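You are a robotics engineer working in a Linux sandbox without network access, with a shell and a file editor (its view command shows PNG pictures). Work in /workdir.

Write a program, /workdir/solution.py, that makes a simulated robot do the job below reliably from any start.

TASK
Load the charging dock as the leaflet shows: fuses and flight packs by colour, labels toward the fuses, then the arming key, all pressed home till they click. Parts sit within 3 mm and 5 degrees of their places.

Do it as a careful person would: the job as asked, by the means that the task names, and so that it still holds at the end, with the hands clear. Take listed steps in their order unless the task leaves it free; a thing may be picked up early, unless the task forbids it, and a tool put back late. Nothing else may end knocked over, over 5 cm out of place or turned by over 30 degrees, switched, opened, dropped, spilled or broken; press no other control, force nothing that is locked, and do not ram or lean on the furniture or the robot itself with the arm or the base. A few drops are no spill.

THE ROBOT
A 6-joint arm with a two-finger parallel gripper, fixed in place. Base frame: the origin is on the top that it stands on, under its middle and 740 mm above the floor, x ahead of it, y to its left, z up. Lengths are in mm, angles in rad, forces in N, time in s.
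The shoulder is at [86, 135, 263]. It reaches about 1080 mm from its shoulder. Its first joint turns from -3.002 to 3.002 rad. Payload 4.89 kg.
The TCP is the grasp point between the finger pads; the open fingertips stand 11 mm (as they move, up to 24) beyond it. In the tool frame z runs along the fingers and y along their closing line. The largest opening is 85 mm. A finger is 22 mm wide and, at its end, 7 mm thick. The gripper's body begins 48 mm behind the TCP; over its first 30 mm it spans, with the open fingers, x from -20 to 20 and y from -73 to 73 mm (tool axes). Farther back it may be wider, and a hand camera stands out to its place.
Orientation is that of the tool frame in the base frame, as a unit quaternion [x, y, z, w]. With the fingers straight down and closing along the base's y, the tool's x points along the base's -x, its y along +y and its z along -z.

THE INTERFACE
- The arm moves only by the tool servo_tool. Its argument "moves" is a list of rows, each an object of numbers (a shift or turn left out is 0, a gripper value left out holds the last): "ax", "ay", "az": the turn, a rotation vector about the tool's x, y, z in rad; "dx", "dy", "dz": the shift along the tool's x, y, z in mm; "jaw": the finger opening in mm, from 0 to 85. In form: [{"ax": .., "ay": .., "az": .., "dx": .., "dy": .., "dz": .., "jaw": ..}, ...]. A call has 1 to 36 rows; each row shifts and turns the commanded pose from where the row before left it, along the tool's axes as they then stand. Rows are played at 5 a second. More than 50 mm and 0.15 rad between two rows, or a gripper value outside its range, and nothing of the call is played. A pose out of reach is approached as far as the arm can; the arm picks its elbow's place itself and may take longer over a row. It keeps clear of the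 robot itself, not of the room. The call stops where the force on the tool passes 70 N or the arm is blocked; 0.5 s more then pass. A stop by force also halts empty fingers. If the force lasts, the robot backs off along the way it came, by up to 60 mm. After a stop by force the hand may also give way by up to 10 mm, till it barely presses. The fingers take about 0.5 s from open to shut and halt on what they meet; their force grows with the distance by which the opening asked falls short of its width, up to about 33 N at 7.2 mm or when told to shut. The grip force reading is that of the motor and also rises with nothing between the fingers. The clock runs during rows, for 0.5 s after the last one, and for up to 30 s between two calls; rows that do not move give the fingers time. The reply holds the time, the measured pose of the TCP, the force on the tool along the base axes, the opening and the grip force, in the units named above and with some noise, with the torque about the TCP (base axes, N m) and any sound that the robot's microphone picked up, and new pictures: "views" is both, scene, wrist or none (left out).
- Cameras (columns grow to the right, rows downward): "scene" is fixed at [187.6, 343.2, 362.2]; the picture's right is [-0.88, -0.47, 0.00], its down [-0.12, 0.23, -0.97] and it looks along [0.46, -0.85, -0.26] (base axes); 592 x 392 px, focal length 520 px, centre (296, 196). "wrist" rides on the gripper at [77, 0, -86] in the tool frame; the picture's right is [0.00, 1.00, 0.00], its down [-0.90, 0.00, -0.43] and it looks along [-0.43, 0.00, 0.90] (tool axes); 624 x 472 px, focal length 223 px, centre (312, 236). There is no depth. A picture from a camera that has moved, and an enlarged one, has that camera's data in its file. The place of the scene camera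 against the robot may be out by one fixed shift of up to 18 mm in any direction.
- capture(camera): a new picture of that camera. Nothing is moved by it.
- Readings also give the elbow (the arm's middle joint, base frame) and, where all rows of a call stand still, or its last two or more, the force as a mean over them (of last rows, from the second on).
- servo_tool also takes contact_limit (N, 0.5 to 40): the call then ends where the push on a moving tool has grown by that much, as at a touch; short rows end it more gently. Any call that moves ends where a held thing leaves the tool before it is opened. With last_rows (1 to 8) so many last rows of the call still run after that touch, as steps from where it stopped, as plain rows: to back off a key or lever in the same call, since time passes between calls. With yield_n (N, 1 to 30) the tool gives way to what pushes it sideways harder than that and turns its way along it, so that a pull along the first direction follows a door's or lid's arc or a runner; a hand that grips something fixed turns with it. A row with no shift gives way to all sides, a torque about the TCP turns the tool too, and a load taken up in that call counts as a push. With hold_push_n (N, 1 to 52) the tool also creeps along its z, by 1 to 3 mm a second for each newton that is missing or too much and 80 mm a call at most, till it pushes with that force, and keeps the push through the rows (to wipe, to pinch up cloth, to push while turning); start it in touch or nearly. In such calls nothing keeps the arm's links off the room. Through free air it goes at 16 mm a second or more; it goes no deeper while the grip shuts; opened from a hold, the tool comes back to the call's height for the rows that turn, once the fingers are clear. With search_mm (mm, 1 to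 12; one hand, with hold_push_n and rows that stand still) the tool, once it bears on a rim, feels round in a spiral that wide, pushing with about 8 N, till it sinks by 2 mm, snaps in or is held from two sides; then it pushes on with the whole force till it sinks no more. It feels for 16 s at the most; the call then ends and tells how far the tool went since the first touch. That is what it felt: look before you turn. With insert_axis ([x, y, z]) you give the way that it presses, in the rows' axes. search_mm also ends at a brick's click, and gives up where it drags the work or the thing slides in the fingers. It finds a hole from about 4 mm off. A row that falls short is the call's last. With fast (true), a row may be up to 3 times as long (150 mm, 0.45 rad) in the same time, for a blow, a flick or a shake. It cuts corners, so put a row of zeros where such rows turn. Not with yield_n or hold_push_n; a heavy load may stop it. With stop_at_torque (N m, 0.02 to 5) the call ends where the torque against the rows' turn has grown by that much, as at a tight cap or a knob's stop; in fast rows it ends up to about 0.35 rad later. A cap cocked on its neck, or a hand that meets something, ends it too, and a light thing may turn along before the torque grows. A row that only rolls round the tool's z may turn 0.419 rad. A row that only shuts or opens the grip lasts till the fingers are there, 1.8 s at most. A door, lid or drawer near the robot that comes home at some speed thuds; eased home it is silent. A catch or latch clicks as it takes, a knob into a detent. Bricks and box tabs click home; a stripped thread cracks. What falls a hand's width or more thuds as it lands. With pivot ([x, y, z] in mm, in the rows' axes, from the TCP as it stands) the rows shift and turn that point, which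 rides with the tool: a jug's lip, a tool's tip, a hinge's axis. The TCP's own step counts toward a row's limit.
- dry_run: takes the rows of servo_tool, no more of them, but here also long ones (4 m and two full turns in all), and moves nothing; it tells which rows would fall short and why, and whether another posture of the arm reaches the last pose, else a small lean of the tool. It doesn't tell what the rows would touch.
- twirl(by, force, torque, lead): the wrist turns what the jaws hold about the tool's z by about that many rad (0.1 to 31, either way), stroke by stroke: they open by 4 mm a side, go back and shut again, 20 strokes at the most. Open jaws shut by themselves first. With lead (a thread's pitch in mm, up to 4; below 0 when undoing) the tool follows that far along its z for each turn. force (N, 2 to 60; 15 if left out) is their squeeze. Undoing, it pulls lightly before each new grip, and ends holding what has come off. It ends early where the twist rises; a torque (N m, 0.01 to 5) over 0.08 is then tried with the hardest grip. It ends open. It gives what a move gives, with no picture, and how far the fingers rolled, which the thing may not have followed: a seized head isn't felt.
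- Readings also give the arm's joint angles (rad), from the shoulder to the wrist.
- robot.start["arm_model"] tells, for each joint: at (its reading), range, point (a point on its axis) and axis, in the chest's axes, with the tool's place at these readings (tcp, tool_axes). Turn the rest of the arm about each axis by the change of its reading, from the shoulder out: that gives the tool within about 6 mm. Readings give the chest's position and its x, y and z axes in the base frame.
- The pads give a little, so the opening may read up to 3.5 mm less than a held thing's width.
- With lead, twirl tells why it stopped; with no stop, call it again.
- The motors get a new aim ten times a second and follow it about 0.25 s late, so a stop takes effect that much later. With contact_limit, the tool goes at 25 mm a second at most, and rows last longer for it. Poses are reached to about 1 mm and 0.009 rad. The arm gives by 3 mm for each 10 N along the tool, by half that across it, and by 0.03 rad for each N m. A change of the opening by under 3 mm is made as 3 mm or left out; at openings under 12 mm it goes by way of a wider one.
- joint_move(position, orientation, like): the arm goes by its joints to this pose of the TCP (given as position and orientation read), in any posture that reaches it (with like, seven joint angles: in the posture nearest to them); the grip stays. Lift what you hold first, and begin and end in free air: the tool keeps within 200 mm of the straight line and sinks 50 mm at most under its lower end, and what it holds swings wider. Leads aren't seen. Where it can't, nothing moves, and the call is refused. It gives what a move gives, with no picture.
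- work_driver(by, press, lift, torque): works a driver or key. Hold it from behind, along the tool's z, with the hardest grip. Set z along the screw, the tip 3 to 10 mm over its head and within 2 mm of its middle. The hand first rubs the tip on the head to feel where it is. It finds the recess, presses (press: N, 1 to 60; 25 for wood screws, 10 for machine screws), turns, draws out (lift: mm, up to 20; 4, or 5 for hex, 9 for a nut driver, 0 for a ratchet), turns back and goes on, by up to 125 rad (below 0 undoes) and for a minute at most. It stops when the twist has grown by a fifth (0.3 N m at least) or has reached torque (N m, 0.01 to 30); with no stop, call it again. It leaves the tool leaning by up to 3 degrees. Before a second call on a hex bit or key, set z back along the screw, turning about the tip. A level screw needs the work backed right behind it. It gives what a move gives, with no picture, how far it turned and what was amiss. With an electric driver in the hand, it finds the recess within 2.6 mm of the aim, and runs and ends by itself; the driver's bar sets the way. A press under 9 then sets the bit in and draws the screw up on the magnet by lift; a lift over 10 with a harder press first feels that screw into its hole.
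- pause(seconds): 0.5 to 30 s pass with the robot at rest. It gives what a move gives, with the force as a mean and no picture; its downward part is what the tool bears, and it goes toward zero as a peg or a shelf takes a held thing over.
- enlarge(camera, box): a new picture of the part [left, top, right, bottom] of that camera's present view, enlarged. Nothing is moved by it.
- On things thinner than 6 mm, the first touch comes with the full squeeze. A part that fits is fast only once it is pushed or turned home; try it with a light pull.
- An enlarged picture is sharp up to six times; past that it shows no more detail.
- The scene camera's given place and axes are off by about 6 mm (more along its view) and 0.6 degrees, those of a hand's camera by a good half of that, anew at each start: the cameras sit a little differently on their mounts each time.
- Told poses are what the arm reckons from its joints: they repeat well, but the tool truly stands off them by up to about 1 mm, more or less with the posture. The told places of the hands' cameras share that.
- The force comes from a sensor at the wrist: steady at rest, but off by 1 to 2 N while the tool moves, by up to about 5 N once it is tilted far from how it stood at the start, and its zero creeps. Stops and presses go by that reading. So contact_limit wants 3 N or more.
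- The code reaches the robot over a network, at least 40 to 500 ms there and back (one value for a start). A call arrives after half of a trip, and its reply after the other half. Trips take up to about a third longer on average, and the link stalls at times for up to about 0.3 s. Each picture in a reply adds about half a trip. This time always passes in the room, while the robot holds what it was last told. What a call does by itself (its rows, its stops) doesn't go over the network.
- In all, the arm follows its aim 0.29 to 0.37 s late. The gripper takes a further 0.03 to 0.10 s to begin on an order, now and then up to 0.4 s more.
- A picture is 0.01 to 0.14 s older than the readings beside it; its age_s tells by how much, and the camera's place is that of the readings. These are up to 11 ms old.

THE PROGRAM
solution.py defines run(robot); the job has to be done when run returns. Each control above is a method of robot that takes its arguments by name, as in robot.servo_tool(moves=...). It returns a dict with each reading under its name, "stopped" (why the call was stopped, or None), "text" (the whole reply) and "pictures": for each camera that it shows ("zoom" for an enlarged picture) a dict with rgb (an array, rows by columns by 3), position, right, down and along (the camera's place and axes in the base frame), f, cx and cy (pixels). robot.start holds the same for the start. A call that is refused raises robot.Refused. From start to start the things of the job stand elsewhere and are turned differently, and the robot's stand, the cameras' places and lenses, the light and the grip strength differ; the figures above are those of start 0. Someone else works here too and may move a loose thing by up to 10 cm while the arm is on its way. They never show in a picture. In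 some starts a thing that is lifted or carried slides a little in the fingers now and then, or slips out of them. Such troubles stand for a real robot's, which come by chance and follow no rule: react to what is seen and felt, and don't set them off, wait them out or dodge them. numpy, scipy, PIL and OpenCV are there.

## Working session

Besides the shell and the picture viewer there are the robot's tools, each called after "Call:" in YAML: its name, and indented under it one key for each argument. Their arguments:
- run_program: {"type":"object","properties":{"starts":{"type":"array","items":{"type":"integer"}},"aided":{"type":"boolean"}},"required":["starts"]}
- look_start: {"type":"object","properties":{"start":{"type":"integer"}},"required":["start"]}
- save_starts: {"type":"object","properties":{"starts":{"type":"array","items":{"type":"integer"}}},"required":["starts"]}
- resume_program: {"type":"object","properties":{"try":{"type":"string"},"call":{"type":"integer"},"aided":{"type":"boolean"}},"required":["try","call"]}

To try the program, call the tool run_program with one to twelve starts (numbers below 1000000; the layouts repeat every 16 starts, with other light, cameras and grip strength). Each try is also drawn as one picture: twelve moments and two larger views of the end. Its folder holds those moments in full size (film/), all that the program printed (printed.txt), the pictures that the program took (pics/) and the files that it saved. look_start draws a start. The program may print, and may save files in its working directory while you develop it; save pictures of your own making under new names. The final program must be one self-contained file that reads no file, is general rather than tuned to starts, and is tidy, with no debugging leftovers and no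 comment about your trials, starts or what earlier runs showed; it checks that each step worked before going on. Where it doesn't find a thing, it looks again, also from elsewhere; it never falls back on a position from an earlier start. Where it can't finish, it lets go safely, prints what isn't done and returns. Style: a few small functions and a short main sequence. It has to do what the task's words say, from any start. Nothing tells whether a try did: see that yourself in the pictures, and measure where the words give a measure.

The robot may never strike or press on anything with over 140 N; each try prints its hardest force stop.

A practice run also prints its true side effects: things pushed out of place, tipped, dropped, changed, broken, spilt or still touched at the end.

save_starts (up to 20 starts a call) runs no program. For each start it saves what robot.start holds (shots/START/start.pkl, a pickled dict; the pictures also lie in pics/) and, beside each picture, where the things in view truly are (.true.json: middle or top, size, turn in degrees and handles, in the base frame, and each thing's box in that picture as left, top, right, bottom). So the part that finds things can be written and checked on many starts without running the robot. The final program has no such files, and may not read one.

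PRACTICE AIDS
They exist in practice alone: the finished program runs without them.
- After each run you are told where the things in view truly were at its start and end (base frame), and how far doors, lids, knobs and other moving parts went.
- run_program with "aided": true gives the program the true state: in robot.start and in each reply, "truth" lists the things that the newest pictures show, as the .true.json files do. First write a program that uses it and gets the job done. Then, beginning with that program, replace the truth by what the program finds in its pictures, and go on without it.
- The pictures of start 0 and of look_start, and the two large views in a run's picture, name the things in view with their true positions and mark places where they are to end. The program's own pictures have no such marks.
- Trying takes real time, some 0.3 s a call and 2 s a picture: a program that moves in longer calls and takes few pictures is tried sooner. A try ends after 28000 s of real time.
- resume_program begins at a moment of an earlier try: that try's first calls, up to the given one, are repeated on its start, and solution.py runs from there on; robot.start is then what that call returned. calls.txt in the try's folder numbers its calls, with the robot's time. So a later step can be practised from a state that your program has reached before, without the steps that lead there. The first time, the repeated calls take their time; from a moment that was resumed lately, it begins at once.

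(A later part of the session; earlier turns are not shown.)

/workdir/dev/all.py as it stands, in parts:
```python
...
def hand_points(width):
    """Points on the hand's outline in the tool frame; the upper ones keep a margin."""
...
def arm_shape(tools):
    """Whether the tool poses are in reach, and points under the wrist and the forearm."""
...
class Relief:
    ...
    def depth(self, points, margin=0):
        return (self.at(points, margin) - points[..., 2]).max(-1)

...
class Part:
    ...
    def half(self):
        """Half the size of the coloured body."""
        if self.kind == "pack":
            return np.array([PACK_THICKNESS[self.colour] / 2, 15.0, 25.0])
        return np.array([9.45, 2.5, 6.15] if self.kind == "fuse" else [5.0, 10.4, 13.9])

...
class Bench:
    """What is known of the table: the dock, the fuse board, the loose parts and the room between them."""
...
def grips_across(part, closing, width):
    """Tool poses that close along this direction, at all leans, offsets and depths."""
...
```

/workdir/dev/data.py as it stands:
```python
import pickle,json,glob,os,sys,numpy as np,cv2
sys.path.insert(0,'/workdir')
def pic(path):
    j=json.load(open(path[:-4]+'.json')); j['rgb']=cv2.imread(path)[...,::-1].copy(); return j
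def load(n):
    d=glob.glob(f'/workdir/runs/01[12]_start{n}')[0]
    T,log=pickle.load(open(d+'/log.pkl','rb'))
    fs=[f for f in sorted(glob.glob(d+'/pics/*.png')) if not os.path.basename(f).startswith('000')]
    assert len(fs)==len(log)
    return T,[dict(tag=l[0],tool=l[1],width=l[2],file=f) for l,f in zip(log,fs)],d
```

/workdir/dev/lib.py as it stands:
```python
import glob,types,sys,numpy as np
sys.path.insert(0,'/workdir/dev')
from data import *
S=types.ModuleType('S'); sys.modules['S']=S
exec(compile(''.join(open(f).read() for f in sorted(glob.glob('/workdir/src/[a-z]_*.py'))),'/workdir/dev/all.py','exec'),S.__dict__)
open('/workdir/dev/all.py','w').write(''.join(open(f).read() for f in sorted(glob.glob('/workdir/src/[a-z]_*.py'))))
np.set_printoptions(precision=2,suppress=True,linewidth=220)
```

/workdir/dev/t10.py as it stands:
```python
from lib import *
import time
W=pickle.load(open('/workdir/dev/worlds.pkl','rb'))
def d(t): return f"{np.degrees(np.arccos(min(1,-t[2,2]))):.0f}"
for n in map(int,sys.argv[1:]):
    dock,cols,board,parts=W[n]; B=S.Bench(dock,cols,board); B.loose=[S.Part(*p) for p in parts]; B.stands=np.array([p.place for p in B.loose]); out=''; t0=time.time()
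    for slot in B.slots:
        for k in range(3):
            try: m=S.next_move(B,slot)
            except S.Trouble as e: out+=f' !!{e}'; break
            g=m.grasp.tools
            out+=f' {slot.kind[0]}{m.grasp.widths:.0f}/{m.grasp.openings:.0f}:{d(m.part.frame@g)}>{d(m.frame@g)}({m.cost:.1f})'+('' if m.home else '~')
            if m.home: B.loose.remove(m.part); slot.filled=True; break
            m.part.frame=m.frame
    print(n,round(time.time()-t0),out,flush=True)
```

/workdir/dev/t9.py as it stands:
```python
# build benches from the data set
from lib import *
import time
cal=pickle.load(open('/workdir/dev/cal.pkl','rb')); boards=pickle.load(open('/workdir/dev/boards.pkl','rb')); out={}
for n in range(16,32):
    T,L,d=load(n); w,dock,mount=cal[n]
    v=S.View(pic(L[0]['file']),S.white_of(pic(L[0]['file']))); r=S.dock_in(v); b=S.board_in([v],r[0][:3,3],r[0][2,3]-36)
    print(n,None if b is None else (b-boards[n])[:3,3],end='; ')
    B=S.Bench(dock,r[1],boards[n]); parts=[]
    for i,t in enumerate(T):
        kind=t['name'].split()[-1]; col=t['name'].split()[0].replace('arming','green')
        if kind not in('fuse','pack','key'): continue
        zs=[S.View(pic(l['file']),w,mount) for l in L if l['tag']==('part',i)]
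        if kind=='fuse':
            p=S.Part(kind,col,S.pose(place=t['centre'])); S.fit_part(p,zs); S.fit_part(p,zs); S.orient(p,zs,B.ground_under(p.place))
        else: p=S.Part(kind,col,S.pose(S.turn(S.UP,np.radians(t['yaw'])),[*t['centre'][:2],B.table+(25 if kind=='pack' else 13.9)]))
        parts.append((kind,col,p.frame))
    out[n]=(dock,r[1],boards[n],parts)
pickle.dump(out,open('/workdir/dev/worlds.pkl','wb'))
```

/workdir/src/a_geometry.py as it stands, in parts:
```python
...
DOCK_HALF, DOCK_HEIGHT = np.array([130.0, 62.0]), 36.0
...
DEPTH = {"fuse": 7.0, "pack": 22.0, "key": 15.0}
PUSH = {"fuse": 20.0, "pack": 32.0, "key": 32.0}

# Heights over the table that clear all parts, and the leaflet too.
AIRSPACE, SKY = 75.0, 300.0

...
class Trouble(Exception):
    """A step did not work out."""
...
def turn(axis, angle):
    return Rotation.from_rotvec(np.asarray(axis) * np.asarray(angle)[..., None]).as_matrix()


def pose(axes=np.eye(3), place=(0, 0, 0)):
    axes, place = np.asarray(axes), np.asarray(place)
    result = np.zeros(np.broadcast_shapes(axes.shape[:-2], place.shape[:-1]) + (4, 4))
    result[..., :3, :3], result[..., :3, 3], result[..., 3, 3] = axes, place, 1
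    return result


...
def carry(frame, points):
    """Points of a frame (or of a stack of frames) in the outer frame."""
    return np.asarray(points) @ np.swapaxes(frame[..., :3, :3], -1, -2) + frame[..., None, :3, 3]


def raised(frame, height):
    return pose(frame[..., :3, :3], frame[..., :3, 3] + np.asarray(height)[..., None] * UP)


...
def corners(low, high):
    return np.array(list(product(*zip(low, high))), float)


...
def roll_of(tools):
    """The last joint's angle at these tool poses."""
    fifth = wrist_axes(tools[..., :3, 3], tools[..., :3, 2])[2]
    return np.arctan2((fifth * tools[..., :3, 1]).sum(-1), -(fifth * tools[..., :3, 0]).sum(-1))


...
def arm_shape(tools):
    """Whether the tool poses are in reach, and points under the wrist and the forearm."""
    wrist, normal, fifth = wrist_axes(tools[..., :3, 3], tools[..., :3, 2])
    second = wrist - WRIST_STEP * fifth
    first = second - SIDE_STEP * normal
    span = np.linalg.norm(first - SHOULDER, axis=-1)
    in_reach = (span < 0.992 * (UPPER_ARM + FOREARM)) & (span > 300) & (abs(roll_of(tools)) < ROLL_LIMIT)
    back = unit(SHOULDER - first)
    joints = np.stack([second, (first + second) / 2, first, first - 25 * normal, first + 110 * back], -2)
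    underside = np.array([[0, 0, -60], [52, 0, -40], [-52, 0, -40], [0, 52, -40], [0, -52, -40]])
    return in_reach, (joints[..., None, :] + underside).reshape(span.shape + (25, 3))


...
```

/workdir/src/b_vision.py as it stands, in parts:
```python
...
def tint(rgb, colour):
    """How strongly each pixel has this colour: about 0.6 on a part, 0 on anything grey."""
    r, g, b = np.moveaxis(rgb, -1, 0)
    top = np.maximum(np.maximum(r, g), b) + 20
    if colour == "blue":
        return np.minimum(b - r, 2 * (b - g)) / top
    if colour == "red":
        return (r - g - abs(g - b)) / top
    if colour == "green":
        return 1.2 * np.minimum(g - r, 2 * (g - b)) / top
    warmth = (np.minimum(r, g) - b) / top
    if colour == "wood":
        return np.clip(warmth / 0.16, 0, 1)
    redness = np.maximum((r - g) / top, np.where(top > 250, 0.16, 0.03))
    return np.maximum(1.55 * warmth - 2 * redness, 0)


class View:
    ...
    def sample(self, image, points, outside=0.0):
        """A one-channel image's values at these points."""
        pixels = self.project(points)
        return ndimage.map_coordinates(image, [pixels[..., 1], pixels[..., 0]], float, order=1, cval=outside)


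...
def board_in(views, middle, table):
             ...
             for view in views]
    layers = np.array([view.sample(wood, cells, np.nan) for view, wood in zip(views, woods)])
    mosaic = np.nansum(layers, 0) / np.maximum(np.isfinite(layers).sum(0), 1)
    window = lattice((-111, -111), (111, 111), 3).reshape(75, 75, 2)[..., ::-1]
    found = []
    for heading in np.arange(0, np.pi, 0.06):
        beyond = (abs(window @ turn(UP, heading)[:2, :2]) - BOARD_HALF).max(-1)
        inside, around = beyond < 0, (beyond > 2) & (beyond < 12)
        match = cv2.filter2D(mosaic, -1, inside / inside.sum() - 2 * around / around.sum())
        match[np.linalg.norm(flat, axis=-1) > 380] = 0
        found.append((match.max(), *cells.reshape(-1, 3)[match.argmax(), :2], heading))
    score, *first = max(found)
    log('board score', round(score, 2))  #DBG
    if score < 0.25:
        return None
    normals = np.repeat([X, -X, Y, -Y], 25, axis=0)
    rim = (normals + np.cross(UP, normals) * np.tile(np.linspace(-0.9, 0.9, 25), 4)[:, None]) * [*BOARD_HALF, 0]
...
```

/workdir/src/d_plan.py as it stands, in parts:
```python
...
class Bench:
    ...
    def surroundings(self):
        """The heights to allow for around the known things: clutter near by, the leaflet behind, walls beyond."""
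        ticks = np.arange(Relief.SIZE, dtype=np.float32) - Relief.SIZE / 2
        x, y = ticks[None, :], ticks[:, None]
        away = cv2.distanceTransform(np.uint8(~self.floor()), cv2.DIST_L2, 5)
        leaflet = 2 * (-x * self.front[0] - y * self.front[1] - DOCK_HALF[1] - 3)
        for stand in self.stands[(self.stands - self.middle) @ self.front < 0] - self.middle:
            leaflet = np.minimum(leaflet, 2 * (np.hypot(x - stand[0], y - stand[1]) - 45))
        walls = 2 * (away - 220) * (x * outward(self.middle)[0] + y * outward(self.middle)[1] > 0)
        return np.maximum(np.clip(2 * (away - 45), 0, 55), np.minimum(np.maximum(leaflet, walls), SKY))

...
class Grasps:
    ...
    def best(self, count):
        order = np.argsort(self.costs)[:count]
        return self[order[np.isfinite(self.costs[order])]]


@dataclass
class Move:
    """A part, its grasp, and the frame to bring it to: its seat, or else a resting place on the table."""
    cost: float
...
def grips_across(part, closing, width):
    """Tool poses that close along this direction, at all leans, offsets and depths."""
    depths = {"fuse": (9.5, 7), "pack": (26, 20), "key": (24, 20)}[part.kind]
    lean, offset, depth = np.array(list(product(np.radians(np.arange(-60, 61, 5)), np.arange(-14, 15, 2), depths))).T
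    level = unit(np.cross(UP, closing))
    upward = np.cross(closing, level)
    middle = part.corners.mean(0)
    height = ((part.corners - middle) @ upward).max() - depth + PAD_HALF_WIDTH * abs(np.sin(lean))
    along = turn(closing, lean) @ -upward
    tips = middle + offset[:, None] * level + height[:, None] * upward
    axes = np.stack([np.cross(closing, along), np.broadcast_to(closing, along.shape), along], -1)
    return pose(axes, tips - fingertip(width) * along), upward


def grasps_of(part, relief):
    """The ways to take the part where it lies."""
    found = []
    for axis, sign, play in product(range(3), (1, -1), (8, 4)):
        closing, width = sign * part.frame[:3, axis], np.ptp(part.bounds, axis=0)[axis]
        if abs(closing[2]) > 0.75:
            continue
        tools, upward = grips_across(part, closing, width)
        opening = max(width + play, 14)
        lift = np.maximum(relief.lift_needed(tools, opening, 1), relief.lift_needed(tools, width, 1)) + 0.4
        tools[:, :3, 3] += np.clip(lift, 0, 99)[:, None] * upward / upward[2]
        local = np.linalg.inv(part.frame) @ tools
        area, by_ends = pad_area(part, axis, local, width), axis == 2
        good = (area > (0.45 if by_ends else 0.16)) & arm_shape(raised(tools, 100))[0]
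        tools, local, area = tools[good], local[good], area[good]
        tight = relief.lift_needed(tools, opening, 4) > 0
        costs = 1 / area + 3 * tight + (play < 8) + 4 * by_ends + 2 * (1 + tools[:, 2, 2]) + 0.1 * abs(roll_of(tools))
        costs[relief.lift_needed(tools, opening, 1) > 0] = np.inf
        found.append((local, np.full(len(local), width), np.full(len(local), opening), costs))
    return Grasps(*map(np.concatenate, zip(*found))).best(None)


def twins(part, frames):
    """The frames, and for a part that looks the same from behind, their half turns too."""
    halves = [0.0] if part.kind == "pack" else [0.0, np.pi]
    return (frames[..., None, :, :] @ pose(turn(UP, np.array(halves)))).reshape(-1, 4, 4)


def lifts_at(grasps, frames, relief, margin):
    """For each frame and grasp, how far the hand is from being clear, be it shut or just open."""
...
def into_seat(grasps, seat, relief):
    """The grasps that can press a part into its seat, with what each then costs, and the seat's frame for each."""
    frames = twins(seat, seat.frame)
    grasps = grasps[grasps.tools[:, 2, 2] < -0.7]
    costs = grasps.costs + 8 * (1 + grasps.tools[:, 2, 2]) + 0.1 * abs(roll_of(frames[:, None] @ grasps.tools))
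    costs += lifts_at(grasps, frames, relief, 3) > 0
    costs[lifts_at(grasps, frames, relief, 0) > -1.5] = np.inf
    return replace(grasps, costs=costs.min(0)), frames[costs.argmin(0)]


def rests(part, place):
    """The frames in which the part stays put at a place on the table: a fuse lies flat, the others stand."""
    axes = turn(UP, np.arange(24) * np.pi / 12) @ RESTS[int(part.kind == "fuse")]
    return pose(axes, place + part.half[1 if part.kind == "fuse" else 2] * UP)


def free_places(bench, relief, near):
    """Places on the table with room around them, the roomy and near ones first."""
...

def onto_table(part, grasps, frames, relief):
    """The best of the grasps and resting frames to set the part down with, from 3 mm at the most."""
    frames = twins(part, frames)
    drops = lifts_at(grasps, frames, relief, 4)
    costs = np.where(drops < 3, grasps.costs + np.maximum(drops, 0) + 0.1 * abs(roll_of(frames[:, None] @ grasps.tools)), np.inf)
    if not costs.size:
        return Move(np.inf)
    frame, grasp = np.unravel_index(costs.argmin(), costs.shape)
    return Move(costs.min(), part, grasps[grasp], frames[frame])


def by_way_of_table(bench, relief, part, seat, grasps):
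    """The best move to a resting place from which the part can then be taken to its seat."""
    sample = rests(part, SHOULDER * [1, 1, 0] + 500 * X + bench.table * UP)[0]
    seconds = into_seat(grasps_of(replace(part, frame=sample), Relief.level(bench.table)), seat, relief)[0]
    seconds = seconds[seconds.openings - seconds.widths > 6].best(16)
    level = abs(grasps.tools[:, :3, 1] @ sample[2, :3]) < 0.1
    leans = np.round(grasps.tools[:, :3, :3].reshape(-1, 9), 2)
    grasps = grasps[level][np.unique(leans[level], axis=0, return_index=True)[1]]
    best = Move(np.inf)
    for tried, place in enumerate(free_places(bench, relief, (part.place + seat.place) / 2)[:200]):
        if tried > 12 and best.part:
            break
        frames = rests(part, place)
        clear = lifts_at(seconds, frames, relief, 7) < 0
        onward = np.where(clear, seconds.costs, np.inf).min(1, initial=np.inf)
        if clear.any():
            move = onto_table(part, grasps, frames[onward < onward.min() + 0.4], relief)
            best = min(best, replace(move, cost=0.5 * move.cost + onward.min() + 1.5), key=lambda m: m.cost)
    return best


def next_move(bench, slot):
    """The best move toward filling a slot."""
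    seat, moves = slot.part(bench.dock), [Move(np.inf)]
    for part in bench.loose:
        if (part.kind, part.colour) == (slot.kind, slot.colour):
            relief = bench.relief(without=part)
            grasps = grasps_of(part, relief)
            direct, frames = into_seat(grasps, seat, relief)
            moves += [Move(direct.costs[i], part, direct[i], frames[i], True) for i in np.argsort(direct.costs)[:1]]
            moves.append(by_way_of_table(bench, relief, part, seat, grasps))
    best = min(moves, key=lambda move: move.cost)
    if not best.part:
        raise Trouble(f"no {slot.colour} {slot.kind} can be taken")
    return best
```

```bash
cd /workdir && python3 - <<'E'
p='src/a_geometry.py'; s=open(p).read()
s=s.replace("(span > 300)","(span > 170)").replace("AIRSPACE, SKY = 75.0, 300.0","AIRSPACE, SKY = 75.0, 280.0")
s=s.replace('''PUSH = {''','''LEAST_DEPTH = {"fuse": 7.0, "pack": 10.0, "key": 9.0}
PUSH = {''')
open(p,'w').write(s)
p='src/b_vision.py'; s=open(p).read()
s=s.replace("return np.clip(warmth / 0.16, 0, 1)","return np.clip(warmth / np.where(top > 250, 0.08, 0.16), 0, 1)")
s=s.replace("inside / inside.sum() - 2 * around / around.sum())","inside / inside.sum() - 3 * around / around.sum())")
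open(p,'w').write(s)
p='src/d_plan.py'; s=open(p).read()
s=s.replace("leaflet = 2 * (-x * self.front[0] - y * self.front[1] - DOCK_HALF[1] - 3)","leaflet = 1.42 * (-x * self.front[0] - y * self.front[1] - 72)")
s=s.replace('''depths = {"fuse": (9.5, 7), "pack": (26, 20), "key": (24, 20)}[part.kind]''','''depths = {"fuse": (9.5, 7), "pack": (26, 20, 14), "key": (30, 25, 21)}[part.kind]''')
s=s.replace("good = (area > (0.45 if by_ends else 0.16))","good = (area > (0.4 if by_ends else 0.12))")
s=s.replace('''    costs += lifts_at(grasps, frames, relief, 3) > 0
    costs[lifts_at(grasps, frames, relief, 0) > -1.5] = np.inf
''','''    short = lifts_at(grasps, frames, relief, 1) + 1.5
    costs += 2 * (short > 0) + (lifts_at(grasps, frames, relief, 3) > 0)
    costs[short > DEPTH[seat.kind] - LEAST_DEPTH[seat.kind]] = np.inf
''')
s=s.replace('''def onto_table(part, grasps, frames, relief):
    """The best of the grasps and resting frames to set the part down with, from 3 mm at the most."""
    frames = twins(part, frames)
    drops = lifts_at(grasps, frames, relief, 4)
    costs = np.where(drops < 3, grasps.costs + np.maximum(drops, 0) + 0.1 * abs(roll_of(frames[:, None] @ grasps.tools)), np.inf)
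    if not costs.size:
        return Move(np.inf)
    frame, grasp = np.unravel_index(costs.argmin(), costs.shape)
    return Move(costs.min(), part, grasps[grasp], frames[frame])
''','''def onto_table(part, grasps, frames, relief):
    """The best of the grasps and resting frames to set the part down with. A fuse may tip flat from an edge."""
    tips = np.array([0, 0.4, -0.4, 0.8, -0.8] if part.kind == "fuse" else [0.0])
    tipped = frames[:, None] @ pose(turn(X, tips))
    lowest = carry(tipped, corners(*part.bounds))[..., 2].min(-1)
    frames = twins(part, raised(tipped, lowest[:, :1] - lowest))
    drops = np.maximum(lifts_at(grasps, frames, relief, 4), 0)
    costs = grasps.costs + drops + 4 * abs(frames[:, 2, 2:3]) * (part.kind == "fuse")
    costs = np.where(drops < 4, costs + 0.1 * abs(roll_of(frames[:, None] @ grasps.tools)), np.inf)
    if not np.isfinite(costs).any():
        return Move(np.inf)
    frame, grasp = np.unravel_index(costs.argmin(), costs.shape)
    return Move(costs.min(), part, grasps[grasp], frames[frame])
''')
s=s.replace('''    level = abs(grasps.tools[:, :3, 1] @ sample[2, :3]) < 0.1
    leans = np.round(grasps.tools[:, :3, :3].reshape(-1, 9), 2)
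    grasps = grasps[level][np.unique(leans[level], axis=0, return_index=True)[1]]
    best = Move(np.inf)
    for tried, place in enumerate(free_places(bench, relief, (part.place + seat.place) / 2)[:200]):
        if tried > 12 and best.part:
            break
''','''    grasps, best = grasps.various(), Move(np.inf)
    for tried, place in enumerate(free_places(bench, relief, (part.place + seat.place) / 2)[:120]):
        if tried > 8 and best.part or not len(grasps.costs):
            break
''')
s=s.replace('''        return self[order[np.isfinite(self.costs[order])]]
''','''        return self[order[np.isfinite(self.costs[order])]]

    def various(self):
        """Of grasps that are turned alike, only the first."""
        return self[np.unique(np.round(self.tools[:, :3, :3].reshape(-1, 9), 2), axis=0, return_index=True)[1]]
''')
s=s[:s.index('def next_move')]+'''def move_for(bench, part, seat):
    """The best move that brings this part to its seat, or nearer to that."""
    relief = bench.relief(without=part)
    grasps = grasps_of(part, relief)
    direct, frames = into_seat(grasps, seat, relief)
    moves = [Move(direct.costs[i], part, direct[i], frames[i], True) for i in np.argsort(direct.costs)[:1]]
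    if not moves or moves[0].cost > 5:
        moves.append(by_way_of_table(bench, relief, part, seat, grasps))
    return min(moves, key=lambda move: move.cost)


def aside(bench, part, grasps, shunned=None):
    """A move to the nearest free place on the table that is well away from a point."""
    relief = bench.relief(without=part)
    places = free_places(bench, relief, part.place)
    for place in places if shunned is None else places[np.linalg.norm(places - shunned, axis=1) > 130]:
        move = onto_table(part, grasps, rests(part, place), relief)
        if move.part:
            return move
    return Move(np.inf)


def next_move(bench, slot):
    """The best move toward filling a slot. Where its part is hemmed in, a neighbour is set aside."""
    parts = [part for part in bench.loose if (part.kind, part.colour) == (slot.kind, slot.colour)]
    best = min((move_for(bench, part, slot.part(bench.dock)) for part in parts), key=lambda m: m.cost, default=Move(np.inf))
    pairs = sorted(product(parts, bench.loose), key=lambda pair: np.linalg.norm(pair[0].place - pair[1].place))
    for part, other in pairs:
        if best.cost == np.inf and 0 < np.linalg.norm(part.place - other.place) < 80:
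            best = aside(bench, other, grasps_of(other, bench.relief(without=other)).various().best(30), part.place)
    if best.cost == np.inf:
        raise Trouble(f"no {slot.colour} {slot.kind} can be taken")
    return best
'''
open(p,'w').write(s)
E
python3 dev/t9.py | tr '\n' ' '; sed -i "s/for k in range(3)/for k in range(5)/; s/{slot.kind\[0\]}/{m.part.kind[0]}/; s/m.part.frame=m.frame/m.part.frame=m.frame if m.part.kind!='fuse' else min(S.twins(m.part,S.rests(m.part,m.frame[:3,3]*[1,1,0]+S.UP*B.table)),key=lambda f:S.angle_between(f,m.frame))/" dev/t10.py; (python3 dev/t10.py 16 17 18 19 21  > /tmp/a.txt & python3 dev/t10.py 23 25 28 30 31 > /tmp/b.txt; wait); echo; cat /tmp/a.txt /tmp/b.txt
```

```text
board score 0.78 16 [ 0.89  1.4  -3.06]; board score 0.81 17 [-4.06  2.77  2.55]; board score 0.75 18 [-2.61 -3.75  2.08]; board score 0.61 19 [  2.7    3.94 -12.54]; board score 0.84 20 [ 5.8  -2.33  1.37]; board score 0.69 21 [ 0.97  3.43 -7.32]; board score 0.81 22 [ 0.14  0.51 -4.27]; board score 0.59 23 [ 2.84 -1.9  -3.1 ]; board score 0.74 24 [-7.03  3.9   1.95]; board score 0.65 25 [ 2.99  1.45 -4.97]; board score 0.73 26 [-5.37  7.76 11.3 ]; board score 0.76 27 [ 3.93 -5.36 -2.76]; board score 0.74 28 [-0.74 -4.35  2.44]; board score 0.81 29 [-2.16 -1.51 -9.09]; board score 0.67 30 [0.58 4.09 3.52]; board score 0.64 31 [-4.86 -1.97  1.33]; 
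16 24  f19/27:15>15(9.1)~ f19/27:45>45(6.9) f19/27:5>5(10.7)~ f19/27:60>30(5.3) f19/27:0>0(7.5)~ f19/27:60>30(5.3) f19/27:0>0(1.4)~ p30/38:0>0(2.4)~ f19/27:20>4(10.3)~ f19/27:55>35(5.9) f19/23:0>0(7.9)~ f19/27:60>30(5.3) f19/27:5>5(7.7)~ f19/27:60>30(5.3) p30/38:0>0(2.4) p30/38:0>0(2.5) p30/38:0>0(2.5) p30/38:0>0(2.5) p30/38:0>0(2.6) p30/38:0>0(2.6) k21/29:0>0(2.5)
17 18  f19/27:45>45(6.8) f5/14:0>0(1.3) f19/27:0>0(7.5)~ f19/27:60>30(5.4) f19/27:55>35(5.5) f19/27:5>5(8.3)~ f19/27:55>35(5.5) f19/27:5>5(7.7)~ f19/27:60>30(5.4) p30/38:0>0(2.5) p30/38:0>0(2.5) p30/38:0>0(2.5) p30/38:0>0(2.6) p30/38:0>0(2.6) p30/38:0>0(2.6) k21/29:0>0(2.5)
18 21  f19/27:0>0(7.9)~ f19/27:55>35(6.0) f19/27:55>35(6.8) f19/27:0>0(8.6)~ f19/27:60>30(5.3) f19/27:5>5(7.4)~ f19/27:60>30(5.4) f19/27:5>5(7.9)~ f19/27:60>30(5.4) f19/27:0>44(11.5)~ f19/27:55>35(5.8) p30/38:0>0(2.5) p30/38:0>0(2.5) p30/38:0>0(2.4) p30/38:0>0(2.6) p30/38:0>0(2.6) p30/38:0>0(2.5) k21/29:0>0(2.4)
19 40  f19/27:50>40(6.8) f19/27:15>15(8.2)~ f19/27:55>35(5.8) f19/27:7>5(2.4) f19/27:10>10(10.3)~ f19/27:55>35(5.8) f19/27:0>0(8.2)~ f19/27:55>35(5.8) f19/27:15>15(8.1)~ f19/27:55>35(5.8) p19/27:20>20(4.2) p15/23:20>20(5.0) p30/38:0>0(11.3)~ p23/31:25>25(8.6) p15/23:20>20(10.1) p19/27:25>25(5.8) p23/31:25>25(11.8) k21/29:15>15(8.7)~ k10/18:25>25(6.2)
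21 26  f19/27:20>20(8.0)~ f19/27:55>35(5.5) f19/27:30>30(9.0)~ f19/27:55>35(5.9) f19/27:10>13(9.0)~ f19/27:55>35(5.9) f19/27:5>18(9.3)~ f19/27:55>35(5.9) f19/27:25>5(9.0)~ f19/27:60>30(5.4) f19/27:25>19(12.9)~ f19/27:55>35(5.9) p30/38:0>0(2.4) p30/38:0>0(2.5) p30/38:0>0(2.4) p30/38:0>0(2.6) p30/38:0>0(2.4) p30/38:0>0(2.4) k21/29:0>0(2.5)
23 33  f19/27:10>10(10.3)~ f19/27:55>35(5.8) f19/27:0>0(7.9)~ f19/27:55>35(5.8) f19/27:15>7(9.2)~ f19/27:60>30(5.2) f19/27:25>25(8.4)~ f19/27:60>30(5.2) f19/27:30>7(9.2)~ f19/27:60>30(5.2) f19/23:5>5(9.7)~ f19/27:60>30(5.2) p19/27:10>10(3.7) p15/23:15>15(4.8) p23/31:20>20(9.2) p15/23:20>20(9.4) p30/38:0>0(8.8)~ p19/27:25>25(6.0) p23/31:35>35(13.3) k21/25:30>30(13.5)~ k10/18:45>45(9.7)
25 18  f19/23:45>45(7.4) f19/27:20>20(2.9) f19/27:20>20(2.8) f19/27:10>10(10.2)~ f19/27:55>35(5.9) f19/27:10>10(10.2)~ f19/27:55>35(5.8) f19/27:0>0(7.8)~ f19/27:55>35(5.8) p19/27:10>10(3.4) p30/38:25>25(3.7) p30/38:20>20(3.6) p30/38:10>10(2.7) p30/38:5>5(2.6) p30/38:0>0(2.6) !!no green key can be taken
28 21  f19/27:5>28(8.9)~ f19/27:55>35(6.0) f5/14:0>0(1.4) f5/14:0>0(1.4) f19/27:0>0(8.0)~ f19/27:60>30(5.3) f19/27:0>0(9.8)~ f19/27:55>35(5.4) f19/27:0>0(7.5)~ f19/27:60>30(5.4) p30/38:0>0(2.4) p30/38:0>0(2.5) p30/38:0>0(2.5) p30/38:0>0(2.6) p30/38:0>0(2.5) p30/38:0>0(2.6) k21/29:0>0(2.5)
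30 36  f19/27:0>0(1.4) f19/27:15>15(8.3)~ f19/27:55>35(5.7) f19/27:0>23(8.8)~ f19/27:55>35(5.7) f19/27:5>18(8.9)~ f19/27:55>35(5.7) f19/27:15>15(8.9)~ f19/27:45>45(6.8) f19/27:0>0(10.4)~ f19/27:45>45(6.7) p19/27:10>10(3.5) p15/23:10>10(5.5) p23/31:10>10(9.7) p15/23:15>15(10.3) p19/27:15>15(4.8) p23/31:20>20(10.9) k10/18:20>20(5.6)
31 22  f19/27:45>45(6.7) f19/27:20>20(9.4)~ f19/27:45>45(6.6) f19/27:55>35(5.1) f19/23:20>20(11.3)~ f19/27:45>45(6.8) f19/27:35>35(8.7)~ f19/27:55>35(6.0) f19/23:0>0(9.4)~ f19/27:45>45(6.8) p30/38:10>10(2.8) p30/38:0>0(2.5) p30/38:0>0(2.4) p30/38:25>25(3.7) p30/38:40>40(5.3) p30/38:0>0(2.5) k21/29:0>0(2.4)
```

```bash
cd /workdir && cat > dev/t13.py <<'E'
from lib import *
W=pickle.load(open('/workdir/dev/worlds.pkl','rb'))
n=25
dock,cols,board,parts=W[n]; B=S.Bench(dock,cols,board); B.loose=[S.Part(*p) for p in parts]; B.stands=np.array([p.place for p in B.loose])
seat=[p for p in B.loose if p.kind=='key'][0]; r=B.relief(seat); print(seat.frame,(seat.place-dock[:3,3])@dock[:3,:3])
for ax,w in ((0,2*seat.half[0]),(1,2*seat.half[1])):
  for sg in (1,-1):
    t,_=S.grips_across(seat,sg*seat.frame[:3,ax],w); t=t[21::45]
    re,links=S.arm_shape(t); re2=S.arm_shape(S.raised(t,100))[0]; hand=r.depth(S.carry(t,S.hand_points(w+5))); ln=r.depth(links)
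    print(''.join('R' if not a else 'r' if not b else 'H' if h>-1.5 else 'L' if l>-1.5 else '.' for a,b,h,l in zip(re,re2,hand,ln)),hand.round())
g=S.grasps_of(seat,r); print(len(g.costs))
E
python3 dev/t13.py
```

```text
[[   0.88    0.47    0.    987.  ]
 [  -0.47    0.88    0.   -298.  ]
 [   0.      0.      1.    -46.96]
 [   0.      0.      0.      1.  ]] [-168.26   20.35  -22.1 ]
RRRRRRRRRRRRRRRRRRRRRRRRR [ 51.  39.  27.  15.   3.   1.  -1.  -3.  -4.  -6.  -7.  -8. -12. -12. -12. -12. -12. -12. -12.  -5.   2.   8.  14.  19.  25.]
RRRRRRRRRRRRRRRRRRRRRRRRR [ 65.  52.  39.  28.  18.   6.  -8. -12. -12. -12. -12. -12. -12.  -8.  -7.  -6.  -4.  -3.  -1.   1.   3.   6.   8.  11.  21.]
HHHHHHH...RRRRRRRRRRRRRRR [ 38.  14.  12.  11.   9.   1.  -1.  -3.  -5.  -6.  -7.  -8.  -9. -10. -12. -12. -12. -12. -12.  -5.   5.   9.  24.  66. 107.]
RRRRRRRRRRRRRRRRRRRRRRRRR [107.  79.  66.  51.  37.  19.   2. -12. -12. -12. -12. -10.  -9.  -8.  -7.  -6.  -5.  -3.  -1.   1.   9.  11.  12.  14.  16.]
291
```

```bash
cd /workdir && cat >> dev/t13.py <<'E'
key=seat
for s in B.slots[:12]: s.filled=True
B.loose=[key]
seat=B.slots[12].part(dock); r=B.relief(key); g=S.grasps_of(key,r); print(len(g.costs), np.unique(np.degrees(np.arccos(-g.tools[:,2,2])).round()))
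fr=S.twins(seat,seat.frame)
print(S.lifts_at(g,fr,r,1).min(0)[:40])
E
python3 dev/t13.py | tail -5
```

```text
HHHHHHH...RRRRRRRRRRRRRRR [ 38.  14.  12.  11.   9.   1.  -1.  -3.  -5.  -6.  -7.  -8.  -9. -10. -12. -12. -12. -12. -12.  -5.   5.   9.  24.  66. 107.]
RRRRRRRRRRRRRRRRRRRRRRRRR [107.  79.  66.  51.  37.  19.   2. -12. -12. -12. -12. -10.  -9.  -8.  -7.  -6.  -5.  -3.  -1.   1.   9.  11.  12.  14.  16.]
291
0 []
[]
```

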